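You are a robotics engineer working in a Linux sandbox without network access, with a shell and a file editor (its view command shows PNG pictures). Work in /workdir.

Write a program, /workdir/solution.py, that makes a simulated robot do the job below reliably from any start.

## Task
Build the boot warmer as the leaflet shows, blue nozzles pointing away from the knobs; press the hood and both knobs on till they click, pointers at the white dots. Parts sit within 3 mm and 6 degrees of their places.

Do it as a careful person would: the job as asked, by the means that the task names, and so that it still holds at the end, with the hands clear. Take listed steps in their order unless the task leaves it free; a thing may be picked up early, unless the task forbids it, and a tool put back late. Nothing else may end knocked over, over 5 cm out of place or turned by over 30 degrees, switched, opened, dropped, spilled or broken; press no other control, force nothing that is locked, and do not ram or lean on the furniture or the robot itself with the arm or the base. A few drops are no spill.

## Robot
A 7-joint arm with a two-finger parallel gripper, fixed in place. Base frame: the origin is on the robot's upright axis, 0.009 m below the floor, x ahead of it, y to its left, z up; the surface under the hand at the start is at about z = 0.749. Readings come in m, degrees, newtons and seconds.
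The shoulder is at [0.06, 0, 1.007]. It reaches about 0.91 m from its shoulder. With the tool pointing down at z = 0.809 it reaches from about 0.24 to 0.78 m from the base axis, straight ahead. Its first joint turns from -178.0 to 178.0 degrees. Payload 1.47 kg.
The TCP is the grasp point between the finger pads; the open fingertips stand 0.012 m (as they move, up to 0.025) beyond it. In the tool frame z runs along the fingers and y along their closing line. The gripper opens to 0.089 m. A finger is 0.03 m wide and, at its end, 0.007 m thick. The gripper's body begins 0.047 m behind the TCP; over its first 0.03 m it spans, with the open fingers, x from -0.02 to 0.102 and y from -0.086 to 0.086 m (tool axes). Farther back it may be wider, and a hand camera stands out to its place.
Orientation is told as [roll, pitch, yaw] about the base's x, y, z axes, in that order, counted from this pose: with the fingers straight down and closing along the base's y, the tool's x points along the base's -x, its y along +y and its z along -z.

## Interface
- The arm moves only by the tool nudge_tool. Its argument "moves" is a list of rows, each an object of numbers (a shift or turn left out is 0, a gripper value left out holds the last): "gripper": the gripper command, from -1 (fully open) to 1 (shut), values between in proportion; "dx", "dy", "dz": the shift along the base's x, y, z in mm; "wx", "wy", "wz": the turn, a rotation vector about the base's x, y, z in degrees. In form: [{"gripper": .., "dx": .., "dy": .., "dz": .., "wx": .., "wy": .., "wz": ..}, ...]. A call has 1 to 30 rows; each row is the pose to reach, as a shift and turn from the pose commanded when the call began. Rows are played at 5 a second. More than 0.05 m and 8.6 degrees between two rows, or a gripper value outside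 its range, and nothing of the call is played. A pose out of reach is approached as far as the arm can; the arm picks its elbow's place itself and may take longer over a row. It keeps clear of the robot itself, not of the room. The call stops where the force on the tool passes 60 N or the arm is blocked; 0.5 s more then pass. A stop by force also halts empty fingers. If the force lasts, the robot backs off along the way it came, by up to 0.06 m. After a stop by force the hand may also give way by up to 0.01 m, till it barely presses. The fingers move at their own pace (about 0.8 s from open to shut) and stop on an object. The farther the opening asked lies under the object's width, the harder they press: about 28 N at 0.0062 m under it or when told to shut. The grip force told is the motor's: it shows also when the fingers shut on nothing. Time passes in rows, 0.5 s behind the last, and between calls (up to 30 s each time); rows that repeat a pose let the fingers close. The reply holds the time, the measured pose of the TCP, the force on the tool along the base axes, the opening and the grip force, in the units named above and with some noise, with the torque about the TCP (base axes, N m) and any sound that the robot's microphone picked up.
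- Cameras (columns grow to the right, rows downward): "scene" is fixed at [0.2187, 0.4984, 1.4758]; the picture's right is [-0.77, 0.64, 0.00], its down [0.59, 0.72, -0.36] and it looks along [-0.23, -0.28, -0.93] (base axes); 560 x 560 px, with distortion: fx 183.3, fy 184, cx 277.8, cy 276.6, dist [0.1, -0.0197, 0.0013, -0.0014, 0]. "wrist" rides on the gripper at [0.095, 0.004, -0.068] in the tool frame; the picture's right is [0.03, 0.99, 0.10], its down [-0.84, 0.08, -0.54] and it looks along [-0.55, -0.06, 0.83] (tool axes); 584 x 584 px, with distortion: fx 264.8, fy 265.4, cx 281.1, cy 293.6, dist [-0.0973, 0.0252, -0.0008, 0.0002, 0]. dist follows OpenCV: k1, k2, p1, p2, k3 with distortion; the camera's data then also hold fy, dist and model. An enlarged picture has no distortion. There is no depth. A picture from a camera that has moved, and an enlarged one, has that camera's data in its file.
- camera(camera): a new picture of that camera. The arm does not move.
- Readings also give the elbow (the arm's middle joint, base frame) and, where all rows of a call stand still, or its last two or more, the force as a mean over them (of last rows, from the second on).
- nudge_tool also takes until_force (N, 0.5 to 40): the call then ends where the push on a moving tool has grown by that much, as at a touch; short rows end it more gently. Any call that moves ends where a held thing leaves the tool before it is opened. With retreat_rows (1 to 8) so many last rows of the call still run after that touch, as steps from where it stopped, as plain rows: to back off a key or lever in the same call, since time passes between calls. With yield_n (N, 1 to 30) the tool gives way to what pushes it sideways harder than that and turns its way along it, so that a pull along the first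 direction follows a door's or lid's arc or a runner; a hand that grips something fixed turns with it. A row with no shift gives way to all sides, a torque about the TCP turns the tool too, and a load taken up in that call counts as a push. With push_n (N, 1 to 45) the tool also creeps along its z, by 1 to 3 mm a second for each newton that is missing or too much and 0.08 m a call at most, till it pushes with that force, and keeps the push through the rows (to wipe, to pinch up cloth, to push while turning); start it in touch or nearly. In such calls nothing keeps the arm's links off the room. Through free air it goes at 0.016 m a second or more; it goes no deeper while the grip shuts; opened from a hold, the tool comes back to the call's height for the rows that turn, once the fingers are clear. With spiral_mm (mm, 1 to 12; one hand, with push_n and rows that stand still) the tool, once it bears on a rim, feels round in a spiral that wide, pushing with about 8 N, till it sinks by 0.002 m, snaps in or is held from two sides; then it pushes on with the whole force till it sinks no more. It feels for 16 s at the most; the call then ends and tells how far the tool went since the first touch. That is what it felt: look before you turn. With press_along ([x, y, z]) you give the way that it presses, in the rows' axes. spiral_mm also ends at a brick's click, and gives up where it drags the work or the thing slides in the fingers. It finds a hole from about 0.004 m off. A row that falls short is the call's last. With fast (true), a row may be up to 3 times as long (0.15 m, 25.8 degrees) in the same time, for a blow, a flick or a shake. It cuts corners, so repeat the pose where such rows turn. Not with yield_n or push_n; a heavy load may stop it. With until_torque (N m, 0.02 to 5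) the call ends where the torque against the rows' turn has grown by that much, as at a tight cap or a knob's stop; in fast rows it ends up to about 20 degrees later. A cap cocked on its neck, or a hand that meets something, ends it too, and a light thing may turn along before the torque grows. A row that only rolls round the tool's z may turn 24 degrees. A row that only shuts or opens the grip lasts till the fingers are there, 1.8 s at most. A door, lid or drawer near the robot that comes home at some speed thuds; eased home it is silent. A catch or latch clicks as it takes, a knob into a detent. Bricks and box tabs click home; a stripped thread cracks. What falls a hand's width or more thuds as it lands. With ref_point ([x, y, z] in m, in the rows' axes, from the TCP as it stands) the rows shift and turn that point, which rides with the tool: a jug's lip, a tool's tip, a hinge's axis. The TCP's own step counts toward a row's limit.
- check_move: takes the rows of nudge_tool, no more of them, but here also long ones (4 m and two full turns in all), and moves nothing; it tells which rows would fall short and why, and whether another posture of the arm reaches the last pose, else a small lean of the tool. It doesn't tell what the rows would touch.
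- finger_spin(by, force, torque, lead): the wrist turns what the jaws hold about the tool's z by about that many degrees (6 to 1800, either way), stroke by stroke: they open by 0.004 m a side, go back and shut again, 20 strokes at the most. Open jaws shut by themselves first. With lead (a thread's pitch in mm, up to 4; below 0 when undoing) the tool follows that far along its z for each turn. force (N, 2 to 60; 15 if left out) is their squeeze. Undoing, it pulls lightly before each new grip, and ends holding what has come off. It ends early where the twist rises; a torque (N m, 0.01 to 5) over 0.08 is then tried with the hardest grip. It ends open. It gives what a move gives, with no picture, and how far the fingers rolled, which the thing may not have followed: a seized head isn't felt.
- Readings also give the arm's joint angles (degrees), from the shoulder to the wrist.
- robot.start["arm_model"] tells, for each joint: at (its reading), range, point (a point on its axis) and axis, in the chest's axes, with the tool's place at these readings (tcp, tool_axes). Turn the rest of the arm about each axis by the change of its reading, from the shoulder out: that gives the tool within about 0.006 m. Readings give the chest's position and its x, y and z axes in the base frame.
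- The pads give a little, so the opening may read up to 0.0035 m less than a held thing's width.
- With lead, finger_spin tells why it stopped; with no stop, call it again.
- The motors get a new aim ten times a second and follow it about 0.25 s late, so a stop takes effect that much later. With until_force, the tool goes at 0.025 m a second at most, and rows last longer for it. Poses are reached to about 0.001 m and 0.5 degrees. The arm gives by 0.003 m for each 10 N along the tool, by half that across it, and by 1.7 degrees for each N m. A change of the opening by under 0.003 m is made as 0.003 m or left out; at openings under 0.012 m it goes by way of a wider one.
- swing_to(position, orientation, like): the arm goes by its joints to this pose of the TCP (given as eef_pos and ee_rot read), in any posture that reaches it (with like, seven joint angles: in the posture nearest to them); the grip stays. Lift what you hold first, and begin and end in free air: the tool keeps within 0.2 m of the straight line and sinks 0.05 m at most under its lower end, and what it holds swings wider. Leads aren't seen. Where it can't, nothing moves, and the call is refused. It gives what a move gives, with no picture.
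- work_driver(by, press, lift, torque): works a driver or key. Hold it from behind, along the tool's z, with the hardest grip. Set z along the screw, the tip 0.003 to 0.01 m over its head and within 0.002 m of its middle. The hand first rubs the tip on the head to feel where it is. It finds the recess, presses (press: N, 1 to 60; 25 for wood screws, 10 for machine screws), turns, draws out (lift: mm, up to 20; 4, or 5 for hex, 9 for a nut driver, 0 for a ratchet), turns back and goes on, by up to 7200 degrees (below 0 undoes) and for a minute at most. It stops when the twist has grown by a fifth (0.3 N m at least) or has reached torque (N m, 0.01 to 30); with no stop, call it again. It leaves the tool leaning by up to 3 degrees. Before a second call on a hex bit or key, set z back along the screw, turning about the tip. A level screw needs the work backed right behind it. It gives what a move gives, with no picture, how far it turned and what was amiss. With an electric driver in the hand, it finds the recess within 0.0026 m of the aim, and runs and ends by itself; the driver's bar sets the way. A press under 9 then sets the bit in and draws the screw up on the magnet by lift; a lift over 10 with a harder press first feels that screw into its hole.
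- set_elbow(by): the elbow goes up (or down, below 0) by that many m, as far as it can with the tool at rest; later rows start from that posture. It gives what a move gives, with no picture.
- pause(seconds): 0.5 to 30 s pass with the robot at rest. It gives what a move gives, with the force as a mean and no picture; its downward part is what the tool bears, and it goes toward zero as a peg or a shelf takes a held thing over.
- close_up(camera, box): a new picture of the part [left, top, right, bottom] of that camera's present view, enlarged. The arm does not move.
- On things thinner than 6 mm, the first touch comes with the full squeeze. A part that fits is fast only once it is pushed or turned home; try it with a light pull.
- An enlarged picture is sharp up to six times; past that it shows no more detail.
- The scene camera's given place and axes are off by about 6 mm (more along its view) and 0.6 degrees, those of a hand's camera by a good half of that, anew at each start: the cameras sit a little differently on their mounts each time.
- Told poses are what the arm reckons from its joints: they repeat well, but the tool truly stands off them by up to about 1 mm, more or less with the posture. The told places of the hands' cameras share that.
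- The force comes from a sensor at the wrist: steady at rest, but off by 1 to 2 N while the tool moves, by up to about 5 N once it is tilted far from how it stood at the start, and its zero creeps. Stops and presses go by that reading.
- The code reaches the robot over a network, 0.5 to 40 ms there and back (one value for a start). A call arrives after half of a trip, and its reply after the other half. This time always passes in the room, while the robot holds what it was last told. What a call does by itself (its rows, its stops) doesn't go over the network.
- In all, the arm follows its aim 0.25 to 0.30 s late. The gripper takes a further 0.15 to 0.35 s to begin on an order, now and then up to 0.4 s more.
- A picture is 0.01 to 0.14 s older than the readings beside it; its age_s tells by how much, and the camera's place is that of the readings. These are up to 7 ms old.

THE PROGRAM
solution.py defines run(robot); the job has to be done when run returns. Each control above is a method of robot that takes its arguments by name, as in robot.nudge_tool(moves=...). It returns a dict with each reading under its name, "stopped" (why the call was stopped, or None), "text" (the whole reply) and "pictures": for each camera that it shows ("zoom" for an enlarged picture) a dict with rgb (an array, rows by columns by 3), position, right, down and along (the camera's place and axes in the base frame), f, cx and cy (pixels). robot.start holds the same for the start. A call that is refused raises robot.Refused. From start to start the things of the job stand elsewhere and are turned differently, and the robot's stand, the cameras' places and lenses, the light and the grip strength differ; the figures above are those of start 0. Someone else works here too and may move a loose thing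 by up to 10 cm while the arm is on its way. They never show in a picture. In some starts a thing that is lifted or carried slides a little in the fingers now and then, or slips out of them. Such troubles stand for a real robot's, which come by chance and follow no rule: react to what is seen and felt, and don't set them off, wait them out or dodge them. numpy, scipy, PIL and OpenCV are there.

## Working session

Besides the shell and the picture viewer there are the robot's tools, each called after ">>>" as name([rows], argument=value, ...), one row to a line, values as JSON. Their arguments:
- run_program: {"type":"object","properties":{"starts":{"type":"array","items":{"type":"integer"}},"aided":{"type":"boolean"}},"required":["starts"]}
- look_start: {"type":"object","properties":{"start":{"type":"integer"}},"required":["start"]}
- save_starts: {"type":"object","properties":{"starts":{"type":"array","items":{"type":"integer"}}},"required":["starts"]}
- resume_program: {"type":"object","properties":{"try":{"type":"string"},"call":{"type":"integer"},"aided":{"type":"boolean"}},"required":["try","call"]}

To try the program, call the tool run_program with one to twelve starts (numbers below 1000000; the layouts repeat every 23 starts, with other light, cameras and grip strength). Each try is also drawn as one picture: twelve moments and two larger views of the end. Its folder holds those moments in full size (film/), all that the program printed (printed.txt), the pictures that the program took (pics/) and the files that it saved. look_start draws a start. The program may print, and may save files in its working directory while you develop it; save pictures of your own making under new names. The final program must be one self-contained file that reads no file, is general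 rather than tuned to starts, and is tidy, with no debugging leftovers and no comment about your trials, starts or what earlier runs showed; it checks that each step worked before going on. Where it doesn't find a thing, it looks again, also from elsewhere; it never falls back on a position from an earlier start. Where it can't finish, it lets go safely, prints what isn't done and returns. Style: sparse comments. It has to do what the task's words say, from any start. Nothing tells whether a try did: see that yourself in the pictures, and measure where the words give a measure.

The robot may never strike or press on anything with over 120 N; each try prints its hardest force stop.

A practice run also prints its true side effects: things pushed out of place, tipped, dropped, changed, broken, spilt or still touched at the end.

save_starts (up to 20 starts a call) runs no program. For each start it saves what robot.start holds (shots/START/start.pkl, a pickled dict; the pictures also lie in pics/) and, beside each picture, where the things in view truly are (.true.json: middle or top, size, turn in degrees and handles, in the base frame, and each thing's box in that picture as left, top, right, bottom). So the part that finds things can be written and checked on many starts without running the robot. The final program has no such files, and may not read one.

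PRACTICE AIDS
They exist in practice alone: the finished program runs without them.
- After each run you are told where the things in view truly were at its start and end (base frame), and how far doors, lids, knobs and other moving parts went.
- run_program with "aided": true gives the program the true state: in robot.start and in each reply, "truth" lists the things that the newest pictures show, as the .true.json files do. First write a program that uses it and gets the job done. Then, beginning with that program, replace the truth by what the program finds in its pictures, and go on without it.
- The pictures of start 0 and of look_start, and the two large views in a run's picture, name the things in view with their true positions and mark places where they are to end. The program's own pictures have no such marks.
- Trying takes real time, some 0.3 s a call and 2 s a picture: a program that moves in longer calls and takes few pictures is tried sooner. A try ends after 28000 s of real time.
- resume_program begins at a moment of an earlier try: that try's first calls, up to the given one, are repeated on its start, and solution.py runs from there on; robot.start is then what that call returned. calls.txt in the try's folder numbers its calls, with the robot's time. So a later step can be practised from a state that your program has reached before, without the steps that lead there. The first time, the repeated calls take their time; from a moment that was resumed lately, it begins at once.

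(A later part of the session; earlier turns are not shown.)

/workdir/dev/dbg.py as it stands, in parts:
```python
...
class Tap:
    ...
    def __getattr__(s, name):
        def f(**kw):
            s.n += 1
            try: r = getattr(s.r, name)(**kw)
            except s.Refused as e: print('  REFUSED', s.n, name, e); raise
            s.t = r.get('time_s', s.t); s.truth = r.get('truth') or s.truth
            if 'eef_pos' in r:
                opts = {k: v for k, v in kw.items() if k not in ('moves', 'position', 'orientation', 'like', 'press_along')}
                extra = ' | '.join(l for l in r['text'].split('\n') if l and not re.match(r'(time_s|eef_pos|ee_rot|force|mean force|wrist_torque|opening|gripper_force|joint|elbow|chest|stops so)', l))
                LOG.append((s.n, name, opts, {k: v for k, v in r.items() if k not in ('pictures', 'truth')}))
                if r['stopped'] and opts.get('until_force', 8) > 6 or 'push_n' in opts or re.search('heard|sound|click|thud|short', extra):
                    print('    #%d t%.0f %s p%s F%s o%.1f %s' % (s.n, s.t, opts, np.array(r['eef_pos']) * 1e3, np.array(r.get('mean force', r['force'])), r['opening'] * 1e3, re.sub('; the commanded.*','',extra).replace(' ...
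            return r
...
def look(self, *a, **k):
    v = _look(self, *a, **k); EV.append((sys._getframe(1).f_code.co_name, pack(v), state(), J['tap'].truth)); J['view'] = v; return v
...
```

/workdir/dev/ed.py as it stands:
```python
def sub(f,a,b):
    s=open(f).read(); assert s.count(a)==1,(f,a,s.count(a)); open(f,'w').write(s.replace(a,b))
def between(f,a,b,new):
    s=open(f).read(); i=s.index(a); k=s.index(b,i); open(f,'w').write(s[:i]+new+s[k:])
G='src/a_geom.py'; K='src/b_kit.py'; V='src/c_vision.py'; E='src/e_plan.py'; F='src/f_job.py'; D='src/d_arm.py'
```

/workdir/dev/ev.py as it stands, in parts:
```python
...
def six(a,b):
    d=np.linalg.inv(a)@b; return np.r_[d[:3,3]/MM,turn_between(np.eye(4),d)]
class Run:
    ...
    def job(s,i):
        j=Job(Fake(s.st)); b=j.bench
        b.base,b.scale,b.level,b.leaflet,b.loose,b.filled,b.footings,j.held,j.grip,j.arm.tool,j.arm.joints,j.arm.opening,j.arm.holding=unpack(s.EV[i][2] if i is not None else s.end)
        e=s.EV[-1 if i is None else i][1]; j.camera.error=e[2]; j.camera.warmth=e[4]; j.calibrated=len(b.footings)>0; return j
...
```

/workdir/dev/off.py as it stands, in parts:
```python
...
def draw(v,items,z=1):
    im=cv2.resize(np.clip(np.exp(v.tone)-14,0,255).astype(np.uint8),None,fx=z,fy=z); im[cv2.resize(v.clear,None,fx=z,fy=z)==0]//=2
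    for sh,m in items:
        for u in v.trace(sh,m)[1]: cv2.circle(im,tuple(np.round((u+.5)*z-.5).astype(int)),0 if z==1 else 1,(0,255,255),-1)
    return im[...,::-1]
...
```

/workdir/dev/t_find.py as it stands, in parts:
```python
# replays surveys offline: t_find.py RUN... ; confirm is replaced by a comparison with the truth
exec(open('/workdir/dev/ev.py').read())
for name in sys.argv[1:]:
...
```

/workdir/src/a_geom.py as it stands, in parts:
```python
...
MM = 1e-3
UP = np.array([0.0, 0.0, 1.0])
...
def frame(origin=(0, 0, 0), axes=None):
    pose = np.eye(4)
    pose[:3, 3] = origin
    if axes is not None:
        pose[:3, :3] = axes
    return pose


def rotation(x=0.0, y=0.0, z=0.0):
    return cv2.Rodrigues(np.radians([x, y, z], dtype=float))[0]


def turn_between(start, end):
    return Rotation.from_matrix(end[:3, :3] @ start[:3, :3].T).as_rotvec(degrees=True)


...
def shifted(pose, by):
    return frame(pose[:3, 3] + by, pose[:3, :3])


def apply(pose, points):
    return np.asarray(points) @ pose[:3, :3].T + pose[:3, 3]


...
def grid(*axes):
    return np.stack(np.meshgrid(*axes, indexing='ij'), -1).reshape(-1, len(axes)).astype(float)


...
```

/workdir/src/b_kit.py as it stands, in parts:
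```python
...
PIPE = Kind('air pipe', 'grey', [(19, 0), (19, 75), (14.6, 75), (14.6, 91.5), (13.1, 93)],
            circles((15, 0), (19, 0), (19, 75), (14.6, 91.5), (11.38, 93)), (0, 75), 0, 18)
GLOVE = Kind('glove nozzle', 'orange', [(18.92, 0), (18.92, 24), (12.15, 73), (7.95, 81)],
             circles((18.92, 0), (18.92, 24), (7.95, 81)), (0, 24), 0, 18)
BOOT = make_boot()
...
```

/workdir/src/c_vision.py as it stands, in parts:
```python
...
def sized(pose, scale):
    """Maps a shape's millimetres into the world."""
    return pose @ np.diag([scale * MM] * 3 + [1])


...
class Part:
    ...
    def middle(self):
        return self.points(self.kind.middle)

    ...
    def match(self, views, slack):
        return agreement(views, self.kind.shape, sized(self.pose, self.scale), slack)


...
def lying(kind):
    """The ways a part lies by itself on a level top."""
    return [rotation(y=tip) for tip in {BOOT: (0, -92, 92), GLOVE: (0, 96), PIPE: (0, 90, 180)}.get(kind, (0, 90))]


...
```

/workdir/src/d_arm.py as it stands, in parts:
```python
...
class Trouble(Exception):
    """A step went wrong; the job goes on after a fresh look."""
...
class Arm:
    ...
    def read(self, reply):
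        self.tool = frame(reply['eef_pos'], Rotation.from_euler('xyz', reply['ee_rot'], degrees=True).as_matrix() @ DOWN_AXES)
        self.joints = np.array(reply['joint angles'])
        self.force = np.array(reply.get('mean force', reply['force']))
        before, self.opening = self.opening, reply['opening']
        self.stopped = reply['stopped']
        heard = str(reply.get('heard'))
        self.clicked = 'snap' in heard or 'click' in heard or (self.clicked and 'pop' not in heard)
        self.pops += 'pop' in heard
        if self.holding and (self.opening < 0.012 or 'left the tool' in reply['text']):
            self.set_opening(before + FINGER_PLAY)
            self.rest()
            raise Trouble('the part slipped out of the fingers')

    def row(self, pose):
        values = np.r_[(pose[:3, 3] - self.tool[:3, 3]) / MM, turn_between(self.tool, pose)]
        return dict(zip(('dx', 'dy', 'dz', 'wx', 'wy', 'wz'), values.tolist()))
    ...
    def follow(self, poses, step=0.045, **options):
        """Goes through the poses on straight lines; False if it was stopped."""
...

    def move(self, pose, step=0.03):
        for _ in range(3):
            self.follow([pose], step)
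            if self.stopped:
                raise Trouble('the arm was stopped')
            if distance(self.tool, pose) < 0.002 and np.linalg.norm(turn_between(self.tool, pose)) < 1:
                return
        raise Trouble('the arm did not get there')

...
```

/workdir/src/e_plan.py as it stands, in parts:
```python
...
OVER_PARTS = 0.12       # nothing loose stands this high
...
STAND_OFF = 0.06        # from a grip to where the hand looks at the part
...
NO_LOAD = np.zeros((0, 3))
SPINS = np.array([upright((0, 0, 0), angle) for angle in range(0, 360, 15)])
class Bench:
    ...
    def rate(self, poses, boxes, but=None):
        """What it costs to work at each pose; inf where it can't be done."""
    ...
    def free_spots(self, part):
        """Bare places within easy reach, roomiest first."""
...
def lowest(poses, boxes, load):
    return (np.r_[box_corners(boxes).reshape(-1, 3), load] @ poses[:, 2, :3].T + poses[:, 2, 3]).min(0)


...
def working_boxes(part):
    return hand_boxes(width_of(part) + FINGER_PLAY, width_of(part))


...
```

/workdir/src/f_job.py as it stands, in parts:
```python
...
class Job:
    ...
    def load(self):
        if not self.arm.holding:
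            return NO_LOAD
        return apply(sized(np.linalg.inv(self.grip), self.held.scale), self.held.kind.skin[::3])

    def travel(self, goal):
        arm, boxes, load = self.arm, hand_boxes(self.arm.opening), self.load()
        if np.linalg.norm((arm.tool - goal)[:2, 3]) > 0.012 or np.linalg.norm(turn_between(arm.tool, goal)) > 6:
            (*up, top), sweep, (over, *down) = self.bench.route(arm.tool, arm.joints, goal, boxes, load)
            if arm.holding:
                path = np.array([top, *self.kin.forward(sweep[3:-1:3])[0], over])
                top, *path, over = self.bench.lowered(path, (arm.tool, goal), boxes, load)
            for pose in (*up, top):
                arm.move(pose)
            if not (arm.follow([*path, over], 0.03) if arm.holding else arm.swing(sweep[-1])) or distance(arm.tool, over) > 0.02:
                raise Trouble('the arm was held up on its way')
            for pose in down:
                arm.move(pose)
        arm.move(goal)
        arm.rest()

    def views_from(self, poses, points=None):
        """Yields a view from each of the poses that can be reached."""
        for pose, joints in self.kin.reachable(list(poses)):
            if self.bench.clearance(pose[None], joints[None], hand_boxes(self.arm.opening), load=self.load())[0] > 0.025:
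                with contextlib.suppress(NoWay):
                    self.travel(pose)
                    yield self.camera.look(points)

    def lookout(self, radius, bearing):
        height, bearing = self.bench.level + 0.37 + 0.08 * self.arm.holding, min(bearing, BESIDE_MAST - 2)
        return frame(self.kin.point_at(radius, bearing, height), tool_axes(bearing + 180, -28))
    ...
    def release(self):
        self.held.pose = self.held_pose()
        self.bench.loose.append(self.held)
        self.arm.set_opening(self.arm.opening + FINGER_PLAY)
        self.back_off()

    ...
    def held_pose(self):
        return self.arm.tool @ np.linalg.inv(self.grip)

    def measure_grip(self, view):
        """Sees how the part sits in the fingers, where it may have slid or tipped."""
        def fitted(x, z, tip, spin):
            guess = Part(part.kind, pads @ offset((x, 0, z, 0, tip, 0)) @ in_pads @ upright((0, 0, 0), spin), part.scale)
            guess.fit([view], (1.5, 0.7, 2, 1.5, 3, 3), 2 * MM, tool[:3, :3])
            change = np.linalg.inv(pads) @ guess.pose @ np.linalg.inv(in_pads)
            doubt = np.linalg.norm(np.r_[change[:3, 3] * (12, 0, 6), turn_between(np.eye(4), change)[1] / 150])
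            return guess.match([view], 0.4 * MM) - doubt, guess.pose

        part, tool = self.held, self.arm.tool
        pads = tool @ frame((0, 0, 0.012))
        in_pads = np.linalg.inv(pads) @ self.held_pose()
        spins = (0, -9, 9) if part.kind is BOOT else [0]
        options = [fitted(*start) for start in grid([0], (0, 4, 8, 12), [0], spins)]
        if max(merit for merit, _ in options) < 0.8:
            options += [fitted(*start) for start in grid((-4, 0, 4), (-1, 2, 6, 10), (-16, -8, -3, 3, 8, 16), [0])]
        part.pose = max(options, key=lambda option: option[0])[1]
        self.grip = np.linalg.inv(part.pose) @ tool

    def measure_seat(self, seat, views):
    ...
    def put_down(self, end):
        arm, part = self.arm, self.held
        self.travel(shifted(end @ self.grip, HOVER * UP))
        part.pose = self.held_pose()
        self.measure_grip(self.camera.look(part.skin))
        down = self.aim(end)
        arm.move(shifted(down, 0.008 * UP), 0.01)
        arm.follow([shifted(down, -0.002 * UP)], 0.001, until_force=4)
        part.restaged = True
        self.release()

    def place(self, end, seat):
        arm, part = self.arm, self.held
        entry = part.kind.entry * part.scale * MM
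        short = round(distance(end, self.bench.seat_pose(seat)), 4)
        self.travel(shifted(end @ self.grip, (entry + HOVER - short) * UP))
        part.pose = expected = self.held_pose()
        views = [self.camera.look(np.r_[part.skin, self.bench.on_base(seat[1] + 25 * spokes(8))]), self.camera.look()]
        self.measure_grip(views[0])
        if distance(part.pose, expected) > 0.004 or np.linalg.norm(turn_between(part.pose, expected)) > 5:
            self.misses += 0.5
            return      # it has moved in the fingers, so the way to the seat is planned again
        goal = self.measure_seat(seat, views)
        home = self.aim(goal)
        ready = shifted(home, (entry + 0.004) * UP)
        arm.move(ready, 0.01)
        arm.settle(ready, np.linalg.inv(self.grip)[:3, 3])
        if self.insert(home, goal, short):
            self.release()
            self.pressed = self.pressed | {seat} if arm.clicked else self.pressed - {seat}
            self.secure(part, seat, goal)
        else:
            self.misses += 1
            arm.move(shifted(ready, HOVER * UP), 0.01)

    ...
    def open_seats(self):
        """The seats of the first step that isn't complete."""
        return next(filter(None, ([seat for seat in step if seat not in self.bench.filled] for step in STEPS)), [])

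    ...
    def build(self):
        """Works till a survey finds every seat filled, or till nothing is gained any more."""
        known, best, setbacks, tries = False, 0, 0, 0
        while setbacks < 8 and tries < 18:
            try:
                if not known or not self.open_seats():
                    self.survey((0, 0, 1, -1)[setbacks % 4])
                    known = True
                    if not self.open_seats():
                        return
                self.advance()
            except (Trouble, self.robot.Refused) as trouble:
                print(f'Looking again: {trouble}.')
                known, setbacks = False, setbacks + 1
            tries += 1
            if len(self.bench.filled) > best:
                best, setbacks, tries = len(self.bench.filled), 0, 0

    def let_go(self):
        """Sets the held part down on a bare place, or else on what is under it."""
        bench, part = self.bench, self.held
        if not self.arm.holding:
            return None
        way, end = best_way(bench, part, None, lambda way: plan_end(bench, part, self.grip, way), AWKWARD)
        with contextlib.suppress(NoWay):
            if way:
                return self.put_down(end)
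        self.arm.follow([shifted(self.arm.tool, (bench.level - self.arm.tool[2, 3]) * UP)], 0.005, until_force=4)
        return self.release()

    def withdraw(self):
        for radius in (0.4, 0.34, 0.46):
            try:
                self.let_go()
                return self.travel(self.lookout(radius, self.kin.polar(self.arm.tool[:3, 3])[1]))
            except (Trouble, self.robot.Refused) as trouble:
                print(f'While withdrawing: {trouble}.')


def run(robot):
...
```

```bash
cd /workdir && python3 - <<'EOF'
exec(open('/workdir/dev/ev.py').read())
D=[]
for d in sorted(glob.glob('/workdir/runs/01[5679]*')):
    try: R=Run(d.split('/')[-1])
    except Exception: continue
    ref=None
    for n,nm,o,r in R.LOG:
        if r['gripper_force']>10 and r['opening']>.012:
            if ref is None: ref=r['opening']; D.append([0,d[-2:],n])
            D[-1][0]=max(D[-1][0],round(abs(r['opening']-ref)*1e3,1))
        else: ref=None
print(len(D),sorted(D)[-10:])
exec(open('dev/ed.py').read())
sub(V,"    return [rotation(y=tip) for tip in {BOOT: (0, -92, 92), GLOVE: (0, 96), PIPE: (0, 90, 180)}.get(kind, (0, 90))]\n",
"    tips = {BOOT: (0, -92, 92), GLOVE: (0, 96), PIPE: (0, 90, 180)}.get(kind, (0, 90))\n    return [rotation(y=tip) for tip in tips] + [rotation(x=-61)] * (kind is BOOT)\n")
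sub(D,'''            raise Trouble('the part slipped out of the fingers')
''','''            raise Trouble('the part slipped out of the fingers')
        if self.holding and abs(self.opening - before) > 0.0015:
            raise Trouble('the part shifted in the fingers')
''')
sub(D,'''    def move(self, pose, step=0.03):
        for _ in range(3):
            self.follow([pose], step)''','''    def move(self, pose, step=0.03, **options):
        for _ in range(3):
            self.follow([pose], step, **options)''')
sub(F,'''                arm.move(pose)
        arm.move(goal)
''','''                arm.move(pose)
        wary = arm.holding or lowest(goal[None], boxes, load)[0] < self.bench.level + OVER_PARTS
        arm.move(goal, **{'until_force': 8} if wary else {})
''')
sub(F,'''        part.pose = max(options, key=lambda option: option[0])[1]
        self.grip = np.linalg.inv(part.pose) @ tool
''','''        if max(merit for merit, _ in options) < 0.5:
            view = self.camera.look(apply(pads, 0.09 * np.r_[np.eye(3), -np.eye(3)]))
            options += [fitted(*start) for start in grid((-8, 0, 8), (-4, 4, 12), range(-180, 180, 15), [0])]
        merit, part.pose = max(options, key=lambda option: option[0])
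        self.grip = np.linalg.inv(part.pose) @ tool
        return merit > 0.45
''')
sub(F,"            return guess.match([view], 0.4 * MM) - doubt, guess.pose","            return guess.match([view], 0.4 * MM) - min(doubt, 0.15), guess.pose")
sub(F,"where it may have slid or tipped.","where it may have slid or tipped; False if that stays unclear.")
sub(F,'''        self.measure_grip(views[0])
        if distance''','''        if not self.measure_grip(views[0]) or np.linalg.norm(turn_between(part.pose, expected)) > 25:
            raise Trouble(f'the {part.kind.name} hangs loose in the fingers')
        if distance''')
sub(F,"        arm.move(ready, 0.01)\n","        arm.move(ready, 0.005, until_force=8)\n")
sub(F,'''        arm.move(shifted(down, 0.008 * UP), 0.01)
        arm.follow([shifted(down, -0.002 * UP)], 0.001, until_force=4)
''','''        if arm.follow([shifted(down, 0.008 * UP)], 0.005, until_force=6):
            arm.follow([shifted(down, -0.002 * UP)], 0.001, until_force=4)
''')
sub(F,'''        with contextlib.suppress(NoWay):
            if way:
                return self.place(end, seat) if way.final else self.put_down(end)
        self.let_go()
        raise Trouble(f'there was no room for the {part.kind.name}')
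''','''        if not way:
            raise Trouble(f'there was no room for the {part.kind.name}')
        return self.place(end, seat) if way.final else self.put_down(end)
''')
sub(F,'''                if not known or not self.open_seats():
''','''                if not known or not self.open_seats():
                    self.let_go()
''')
between(F,'    def let_go(','    def withdraw(','''    def let_go(self):
        """Sets the held part down as it hangs in the fingers: on a bare place, or else on what is under it."""
        arm, bench, part = self.arm, self.bench, self.held
        if not arm.holding:
            return
        part.pose = self.held_pose()
        self.measure_grip(self.camera.look(part.skin))
        boxes = working_boxes(part)
        foot = np.r_[part.middle[:2], lowest(arm.tool[None], boxes, self.load())[0] - 0.01]
        for spot in bench.free_spots(part):
            poses = frame(spot) @ SPINS @ shifted(arm.tool, -foot)
            costs = bench.rate(poses, boxes)
            if np.isfinite(costs).any():
                with contextlib.suppress(NoWay):
                    self.travel(shifted(poses[costs.argmin()], STAND_OFF * UP))
                    break
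        depth = lowest(arm.tool[None], boxes, NO_LOAD)[0] - bench.level - 0.003
        arm.follow([shifted(arm.tool, -depth * UP)], 0.003, until_force=4)
        self.release()

''')
EOF
cat > /tmp/t.py <<'EOF'
exec(open('/workdir/dev/ev.py').read())
R=Run('019_start78'); j=R.job(66); v=R.view(66); w=R.view(67); p=j.held
j.camera.look=lambda pts=None: w
t=time.time(); e=j.held_pose(); print(j.measure_grip(v),six(e,p.pose),p.match([w],.4*MM),time.time()-t)
cv2.imwrite('v/a.png',draw(w,[(p.kind.shape,sized(p.pose,p.scale))],1.01)[130:450,130:450])
EOF
python3 /tmp/t.py; python3 dev/t_find.py 019_start80:1
```

```text
369 [[0.5, '58', 424], [0.5, '61', 572], [0.5, '80', 93], [0.6, '77', 371], [0.6, '77', 439], [0.7, '63', 436], [0.7, '63', 526], [0.8, '61', 550], [0.8, '64', 374], [3.6, '78', 465]]
False [ -0.98  -8.4   -3.6  -15.82   2.06   1.67] 0.35746766584243617 3.3425705432891846
019_start80 1 n 7 missing 0 false [] boot : boot : 0.80+ 4s
```

View /workdir/v/a.png

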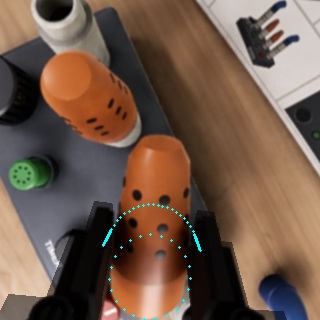

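```bash
cd /workdir && wc -l src/*.py && cat src/d_arm.py
```

```text
   88 src/a_geom.py
  204 src/b_kit.py
  444 src/c_vision.py
  262 src/d_arm.py
  339 src/e_plan.py
  590 src/f_job.py
 1927 total
# ---------------------------------------------------------------- the arm

FULL_OPENING = 0.0888
FINGER_PLAY = 0.011     # opening beyond a part's width, to take it or let it go
PAD_LENGTH = 0.038
PAD_HALF_WIDTH = 0.015
PALM = 0.047
MAST = np.array([-0.10, 0.17, 0.0])     # the post on the robot's own stand
BESIDE_MAST = 98.0                      # how far the first joint may turn towards it


class Trouble(Exception):
    """A step went wrong; the job goes on after a fresh look."""


class NoWay(Trouble):
    pass


def fingertip(opening):
    """How far the fingertips stand beyond the TCP; they swing forward as they close."""
    return np.sqrt(0.055 ** 2 - (opening / 2 - 0.009) ** 2) - 0.030


def hand_boxes(opening, closed=None):
    """Boxes round the +y half of the hand, for all openings from this one down to closed."""
    closed = opening if closed is None else closed
    inner, a = closed / 2 / MM, opening / 2 / MM
    tip = fingertip(closed) / MM
    knuckle = 54 + 0.75 * a
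    return MM * np.array([
        [(-15.5, inner, tip - 42), (15.5, a + 7, tip)],
        [(-9, inner + 2, tip - 44), (9, a + 14, tip - 10)],
        [(-14, inner + 4, tip - 54), (14, a + 23, tip - 42)],
        [(-14, min(inner + 4, 17), tip - 68), (14, a + 35, tip - 54)],
        [(-8, 20, -90), (8, knuckle, -33 - 0.45 * inner)],
        [(-24, 0, -80), (24, 53, -47)],
        [(-38, 0, -200), (38, 55, -80)],
        [(-58, 0, -126), (-30, 30, -80)],
        [(70, 0, -104), (122, 24, -60)],
        [(30, 0, -132), (80, 12, -88)]])


def box_distance(boxes, points):
    outside = np.maximum(boxes[:, 0] - points[:, None], points[:, None] - boxes[:, 1])
    return np.linalg.norm(np.maximum(outside, 0), axis=2) + np.minimum(outside.max(2), 0)


def box_corners(boxes):
    """Corners of each box and of its mirror image in y."""
    pick = grid((0, 1), (0, 1), (0, 1)).astype(bool)
    corners = np.where(pick, boxes[:, None, 1], boxes[:, None, 0])
    return np.concatenate([corners, corners * (1, -1, 1)])


def tool_axes(facing, lean=0.0):
    """Fingers down and the camera looking towards facing; the fingers lean that way too."""
    return rotation(z=facing) @ rotation(y=-lean) @ DOWN_AXES


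class Kinematics:
    def __init__(self, start):
        model = start['arm_model']
        chest = frame(start['chest position'], np.transpose(start['chest axes']))
        self.zero = np.array(model['at'])
        self.limits = np.array(model['range']) + (8, -8)
        self.limits[3, 0] = 38
        self.points = apply(chest, model['point'])
        self.axes = unit(np.array(model['axis']) @ chest[:3, :3].T)
        self.tool = chest @ frame(model['tcp'], np.transpose(model['tool_axes']))
        self.shoulder = self.points[1]

    def polar(self, points):
        flat = (points - self.shoulder)[..., :2]
        return np.linalg.norm(flat, axis=-1), heading(flat)

    def point_at(self, radius, bearing, z):
        return np.r_[self.shoulder[:2], z] + radius * rotation(z=bearing)[:, 0]

    def forward(self, joints):
        """Tool poses, joint points and joint axes for rows of joint angles."""
        chain = np.tile(np.eye(4), (len(joints), 1, 1))
        link = chain.copy()
        points, axes = [], []
        for point, axis, angle in zip(self.points, self.axes, np.radians(joints - self.zero).T):
            points.append(chain[:, :3, :3] @ point + chain[:, :3, 3])
            axes.append(chain[:, :3, :3] @ axis)
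            link[:, :3, :3] = Rotation.from_rotvec(angle[:, None] * axis).as_matrix()
            link[:, :3, 3] = point - link[:, :3, :3] @ point
            chain = chain @ link
        return chain @ self.tool, np.stack(points, 1), np.stack(axes, 1)

    def solve(self, poses):
        """Elbow-up joint angles for the poses, and how awkward they are (inf: out of reach)."""
        poses = np.reshape(poses, (-1, 4, 4))
        _, bearing = self.polar(poses[:, :3, 3] - 0.25 * poses[:, :3, 2])
        joints = np.tile([0.0, 5, 0, 115, 0, 60, 0], (len(poses), 1))
        joints[:, 0] = bearing
        joints[:, 6] = wrap(bearing - heading(poses[:, :3, 1]) - 90)
        freedom = np.tile([1, 1, 0.03, 1, 1, 1, 1], (len(poses), 1))
        miss = np.ones(len(poses))
        for _ in range(30):
            busy = miss > 1e-4
            if not busy.any():
                break
            now, points, axes = self.forward(joints[busy])
            turn = Rotation.from_matrix(poses[busy, :3, :3] @ now[:, :3, :3].transpose(0, 2, 1)).as_rotvec()
            error = np.c_[poses[busy, :3, 3] - now[:, :3, 3], 0.3 * turn]
            miss[busy] = np.linalg.norm(error, axis=1)
            slope = np.concatenate([np.cross(axes, now[:, None, :3, 3] - points), 0.3 * axes], 2)
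            weighted = slope * freedom[busy, :, None]
            normal = slope.transpose(0, 2, 1) @ weighted + 2e-5 * np.eye(6)
            step = np.degrees(weighted @ np.linalg.solve(normal, error[..., None]))[..., 0]
            joints[busy] += step / np.maximum(1, abs(step).max(1, keepdims=True) / 25)
            freedom[joints[:, 0] > BESIDE_MAST, :3] = (0, 1, 1)
            joints[:, 0] = np.minimum(joints[:, 0], BESIDE_MAST)
            joints[:, 3] = np.maximum(joints[:, 3], 30)
        joints[:, 6] = wrap(joints[:, 6])
        spare = np.minimum(joints - self.limits[:, 0], self.limits[:, 1] - joints).min(1)
        strain = (np.maximum(0, 1 - spare / 20) + np.maximum(0, abs(joints[:, 4]) - 45) / 45
                  + (1 - joints[:, 5] / 15).clip(0, 1) / 2 + np.maximum(0, bearing - BESIDE_MAST + 6) / 5)
        return joints, np.where((miss < 1e-3) & (spare > 0) & (abs(joints[:, [2, 4]]) < (50, 115)).all(1), strain, np.inf)

    def reachable(self, poses):
        return [(pose, joints) for pose, joints, strain in zip(poses, *self.solve(poses)) if np.isfinite(strain)]


class Arm:
    """Motion, gripper and readings."""

    def __init__(self, robot):
        self.robot = robot
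        self.kin = Kinematics(robot.start)
        self.holding = False
        self.clicked = False
        self.pops = 0           # how often a catch was heard to come open
        self.opening = FULL_OPENING
        self.read(robot.start)

    def read(self, reply):
        self.tool = frame(reply['eef_pos'], Rotation.from_euler('xyz', reply['ee_rot'], degrees=True).as_matrix() @ DOWN_AXES)
        self.joints = np.array(reply['joint angles'])
        self.force = np.array(reply.get('mean force', reply['force']))
        before, self.opening = self.opening, reply['opening']
        self.stopped = reply['stopped']
        heard = str(reply.get('heard'))
        self.clicked = 'snap' in heard or 'click' in heard or (self.clicked and 'pop' not in heard)
        self.pops += 'pop' in heard
        if self.holding and (self.opening < 0.012 or 'left the tool' in reply['text']):
            self.set_opening(before + FINGER_PLAY)
            self.rest()
            raise Trouble('the part slipped out of the fingers')
        if self.holding and abs(self.opening - before) > 0.0015:
            raise Trouble('the part shifted in the fingers')

    def row(self, pose):
        values = np.r_[(pose[:3, 3] - self.tool[:3, 3]) / MM, turn_between(self.tool, pose)]
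        return dict(zip(('dx', 'dy', 'dz', 'wx', 'wy', 'wz'), values.tolist()))

    def shift(self, by):
        self.nudge([self.row(shifted(self.tool, by))])

    def nudge(self, rows, **options):
        self.read(self.robot.nudge_tool(moves=rows, **options))

    def follow(self, poses, step=0.045, **options):
        """Goes through the poses on straight lines; False if it was stopped."""
        path = [self.tool]
        for pose in poses:
            start, turn = path[-1], turn_between(path[-1], pose)
            count = int(max(distance(start, pose) / step, np.linalg.norm(turn) / 7.8)) + 1
            path += [frame(start[:3, 3] + t * (pose - start)[:3, 3], rotation(*turn * t) @ start[:3, :3])
                     for t in np.arange(1, count + 1) / count]
        path = path[1:]
        while path:
            leg = list(itertools.takewhile(lambda p: np.linalg.norm(turn_between(self.tool, p)) < 120, path[:30]))
            self.nudge([self.row(pose) for pose in leg], **options)
            if self.stopped or distance(self.tool, leg[-1]) > 0.012:
                return False
            path = path[len(leg):]
        return True

    def move(self, pose, step=0.03, **options):
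        for _ in range(3):
            self.follow([pose], step, **options)
            if self.stopped:
                raise Trouble('the arm was stopped')
            if distance(self.tool, pose) < 0.002 and np.linalg.norm(turn_between(self.tool, pose)) < 1:
                return
        raise Trouble('the arm did not get there')

    def settle(self, pose, point=(0, 0, 0), tolerance=0.25 * MM):
        """Trims the pose until this point of the tool stands where it would in that pose."""
        for _ in range(4):
            error = apply(pose, point) - apply(self.tool, point)
            if np.linalg.norm(error[:2]) < tolerance and abs(error[2]) < 3 * tolerance:
                return
            self.shift(error)

    def press(self, idle, depth, most, enough):
        """Pushes straight down step by step, giving way sideways, till enough(push) or a limit; then eases off.

        idle is the force reading without contact. Returns the last push.
        """
        aim, floor = self.tool[:3, 3], self.tool[2, 3] - depth
        push = self.force - idle
        for _ in range(50):
            if enough(push[2]) or np.linalg.norm(push) > most or self.tool[2, 3] < floor:
                break
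            step = np.r_[0.25 * push[:2], -min(most / 15, 1.8)] * MM
            self.shift(step)
            if self.stopped:
                return most
            aim, push = aim + step, self.force - idle
        self.nudge([self.row(shifted(self.tool, (self.tool[:3, 3] - aim) * share)) for share in (0.3, 0.6, 1)])
        return push[2]

    def swing(self, joints):
        pose = self.kin.forward(joints[None])[0][0]
        angles = Rotation.from_matrix(pose[:3, :3] @ DOWN_AXES).as_euler('xyz', degrees=True)
        try:
            self.read(self.robot.swing_to(position=pose[:3, 3].tolist(), orientation=angles.tolist(), like=joints.tolist()))
        except self.robot.Refused:
            return self.follow(self.kin.forward(spaced(self.joints, joints, 12)[1:])[0])
        return not self.stopped

    def rest(self):
        self.nudge([{'dz': 0}] * 2)

    def set_opening(self, opening):
        self.holding = False
        if abs(opening - self.opening) > 0.0015:
            self.nudge([{'gripper': float(np.clip(1 - 2 * opening / FULL_OPENING, -1, 1))}])


class HandCamera:
    def __init__(self, robot, arm):
        picture = robot.start['pictures']['wrist']
        self.robot, self.arm = robot, arm
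        self.lens = Lens(picture)
        self.mount = np.linalg.inv(arm.tool) @ camera_pose(picture)
        self.error = np.eye(4)
        self.warmth = 0.7

    def look(self, points=None):
        """A new view: the whole picture, or enlarged round these points."""
        if points is None:
            picture = self.robot.camera(camera='wrist')['pictures']['wrist']
        else:
            pixels = self.lens.project(apply(np.linalg.inv(self.arm.tool @ self.mount @ self.error), points))
            half = np.clip(np.ptp(pixels, axis=0).max() / 2 + 20, 50, self.lens.size.min() / 2 - 2)
            middle = np.clip((pixels.min(0) + pixels.max(0)) / 2, half, self.lens.size - half)
            box = np.r_[middle - half, middle + half].astype(int).tolist()
            picture = self.robot.close_up(camera='wrist', box=box)['pictures']['zoom']
        return View(picture, self.error, apply(self.arm.tool, box_corners(hand_boxes(self.arm.opening)[:6])), self.warmth)

    def aimed_at(self, target, facing, lean, distance):
        """The tool pose from which the target shows just clear of the fingers."""
        axes = tool_axes(facing, lean)
        return frame(target - axes @ apply(self.mount, (0, -0.15 * distance, distance)), axes)
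```

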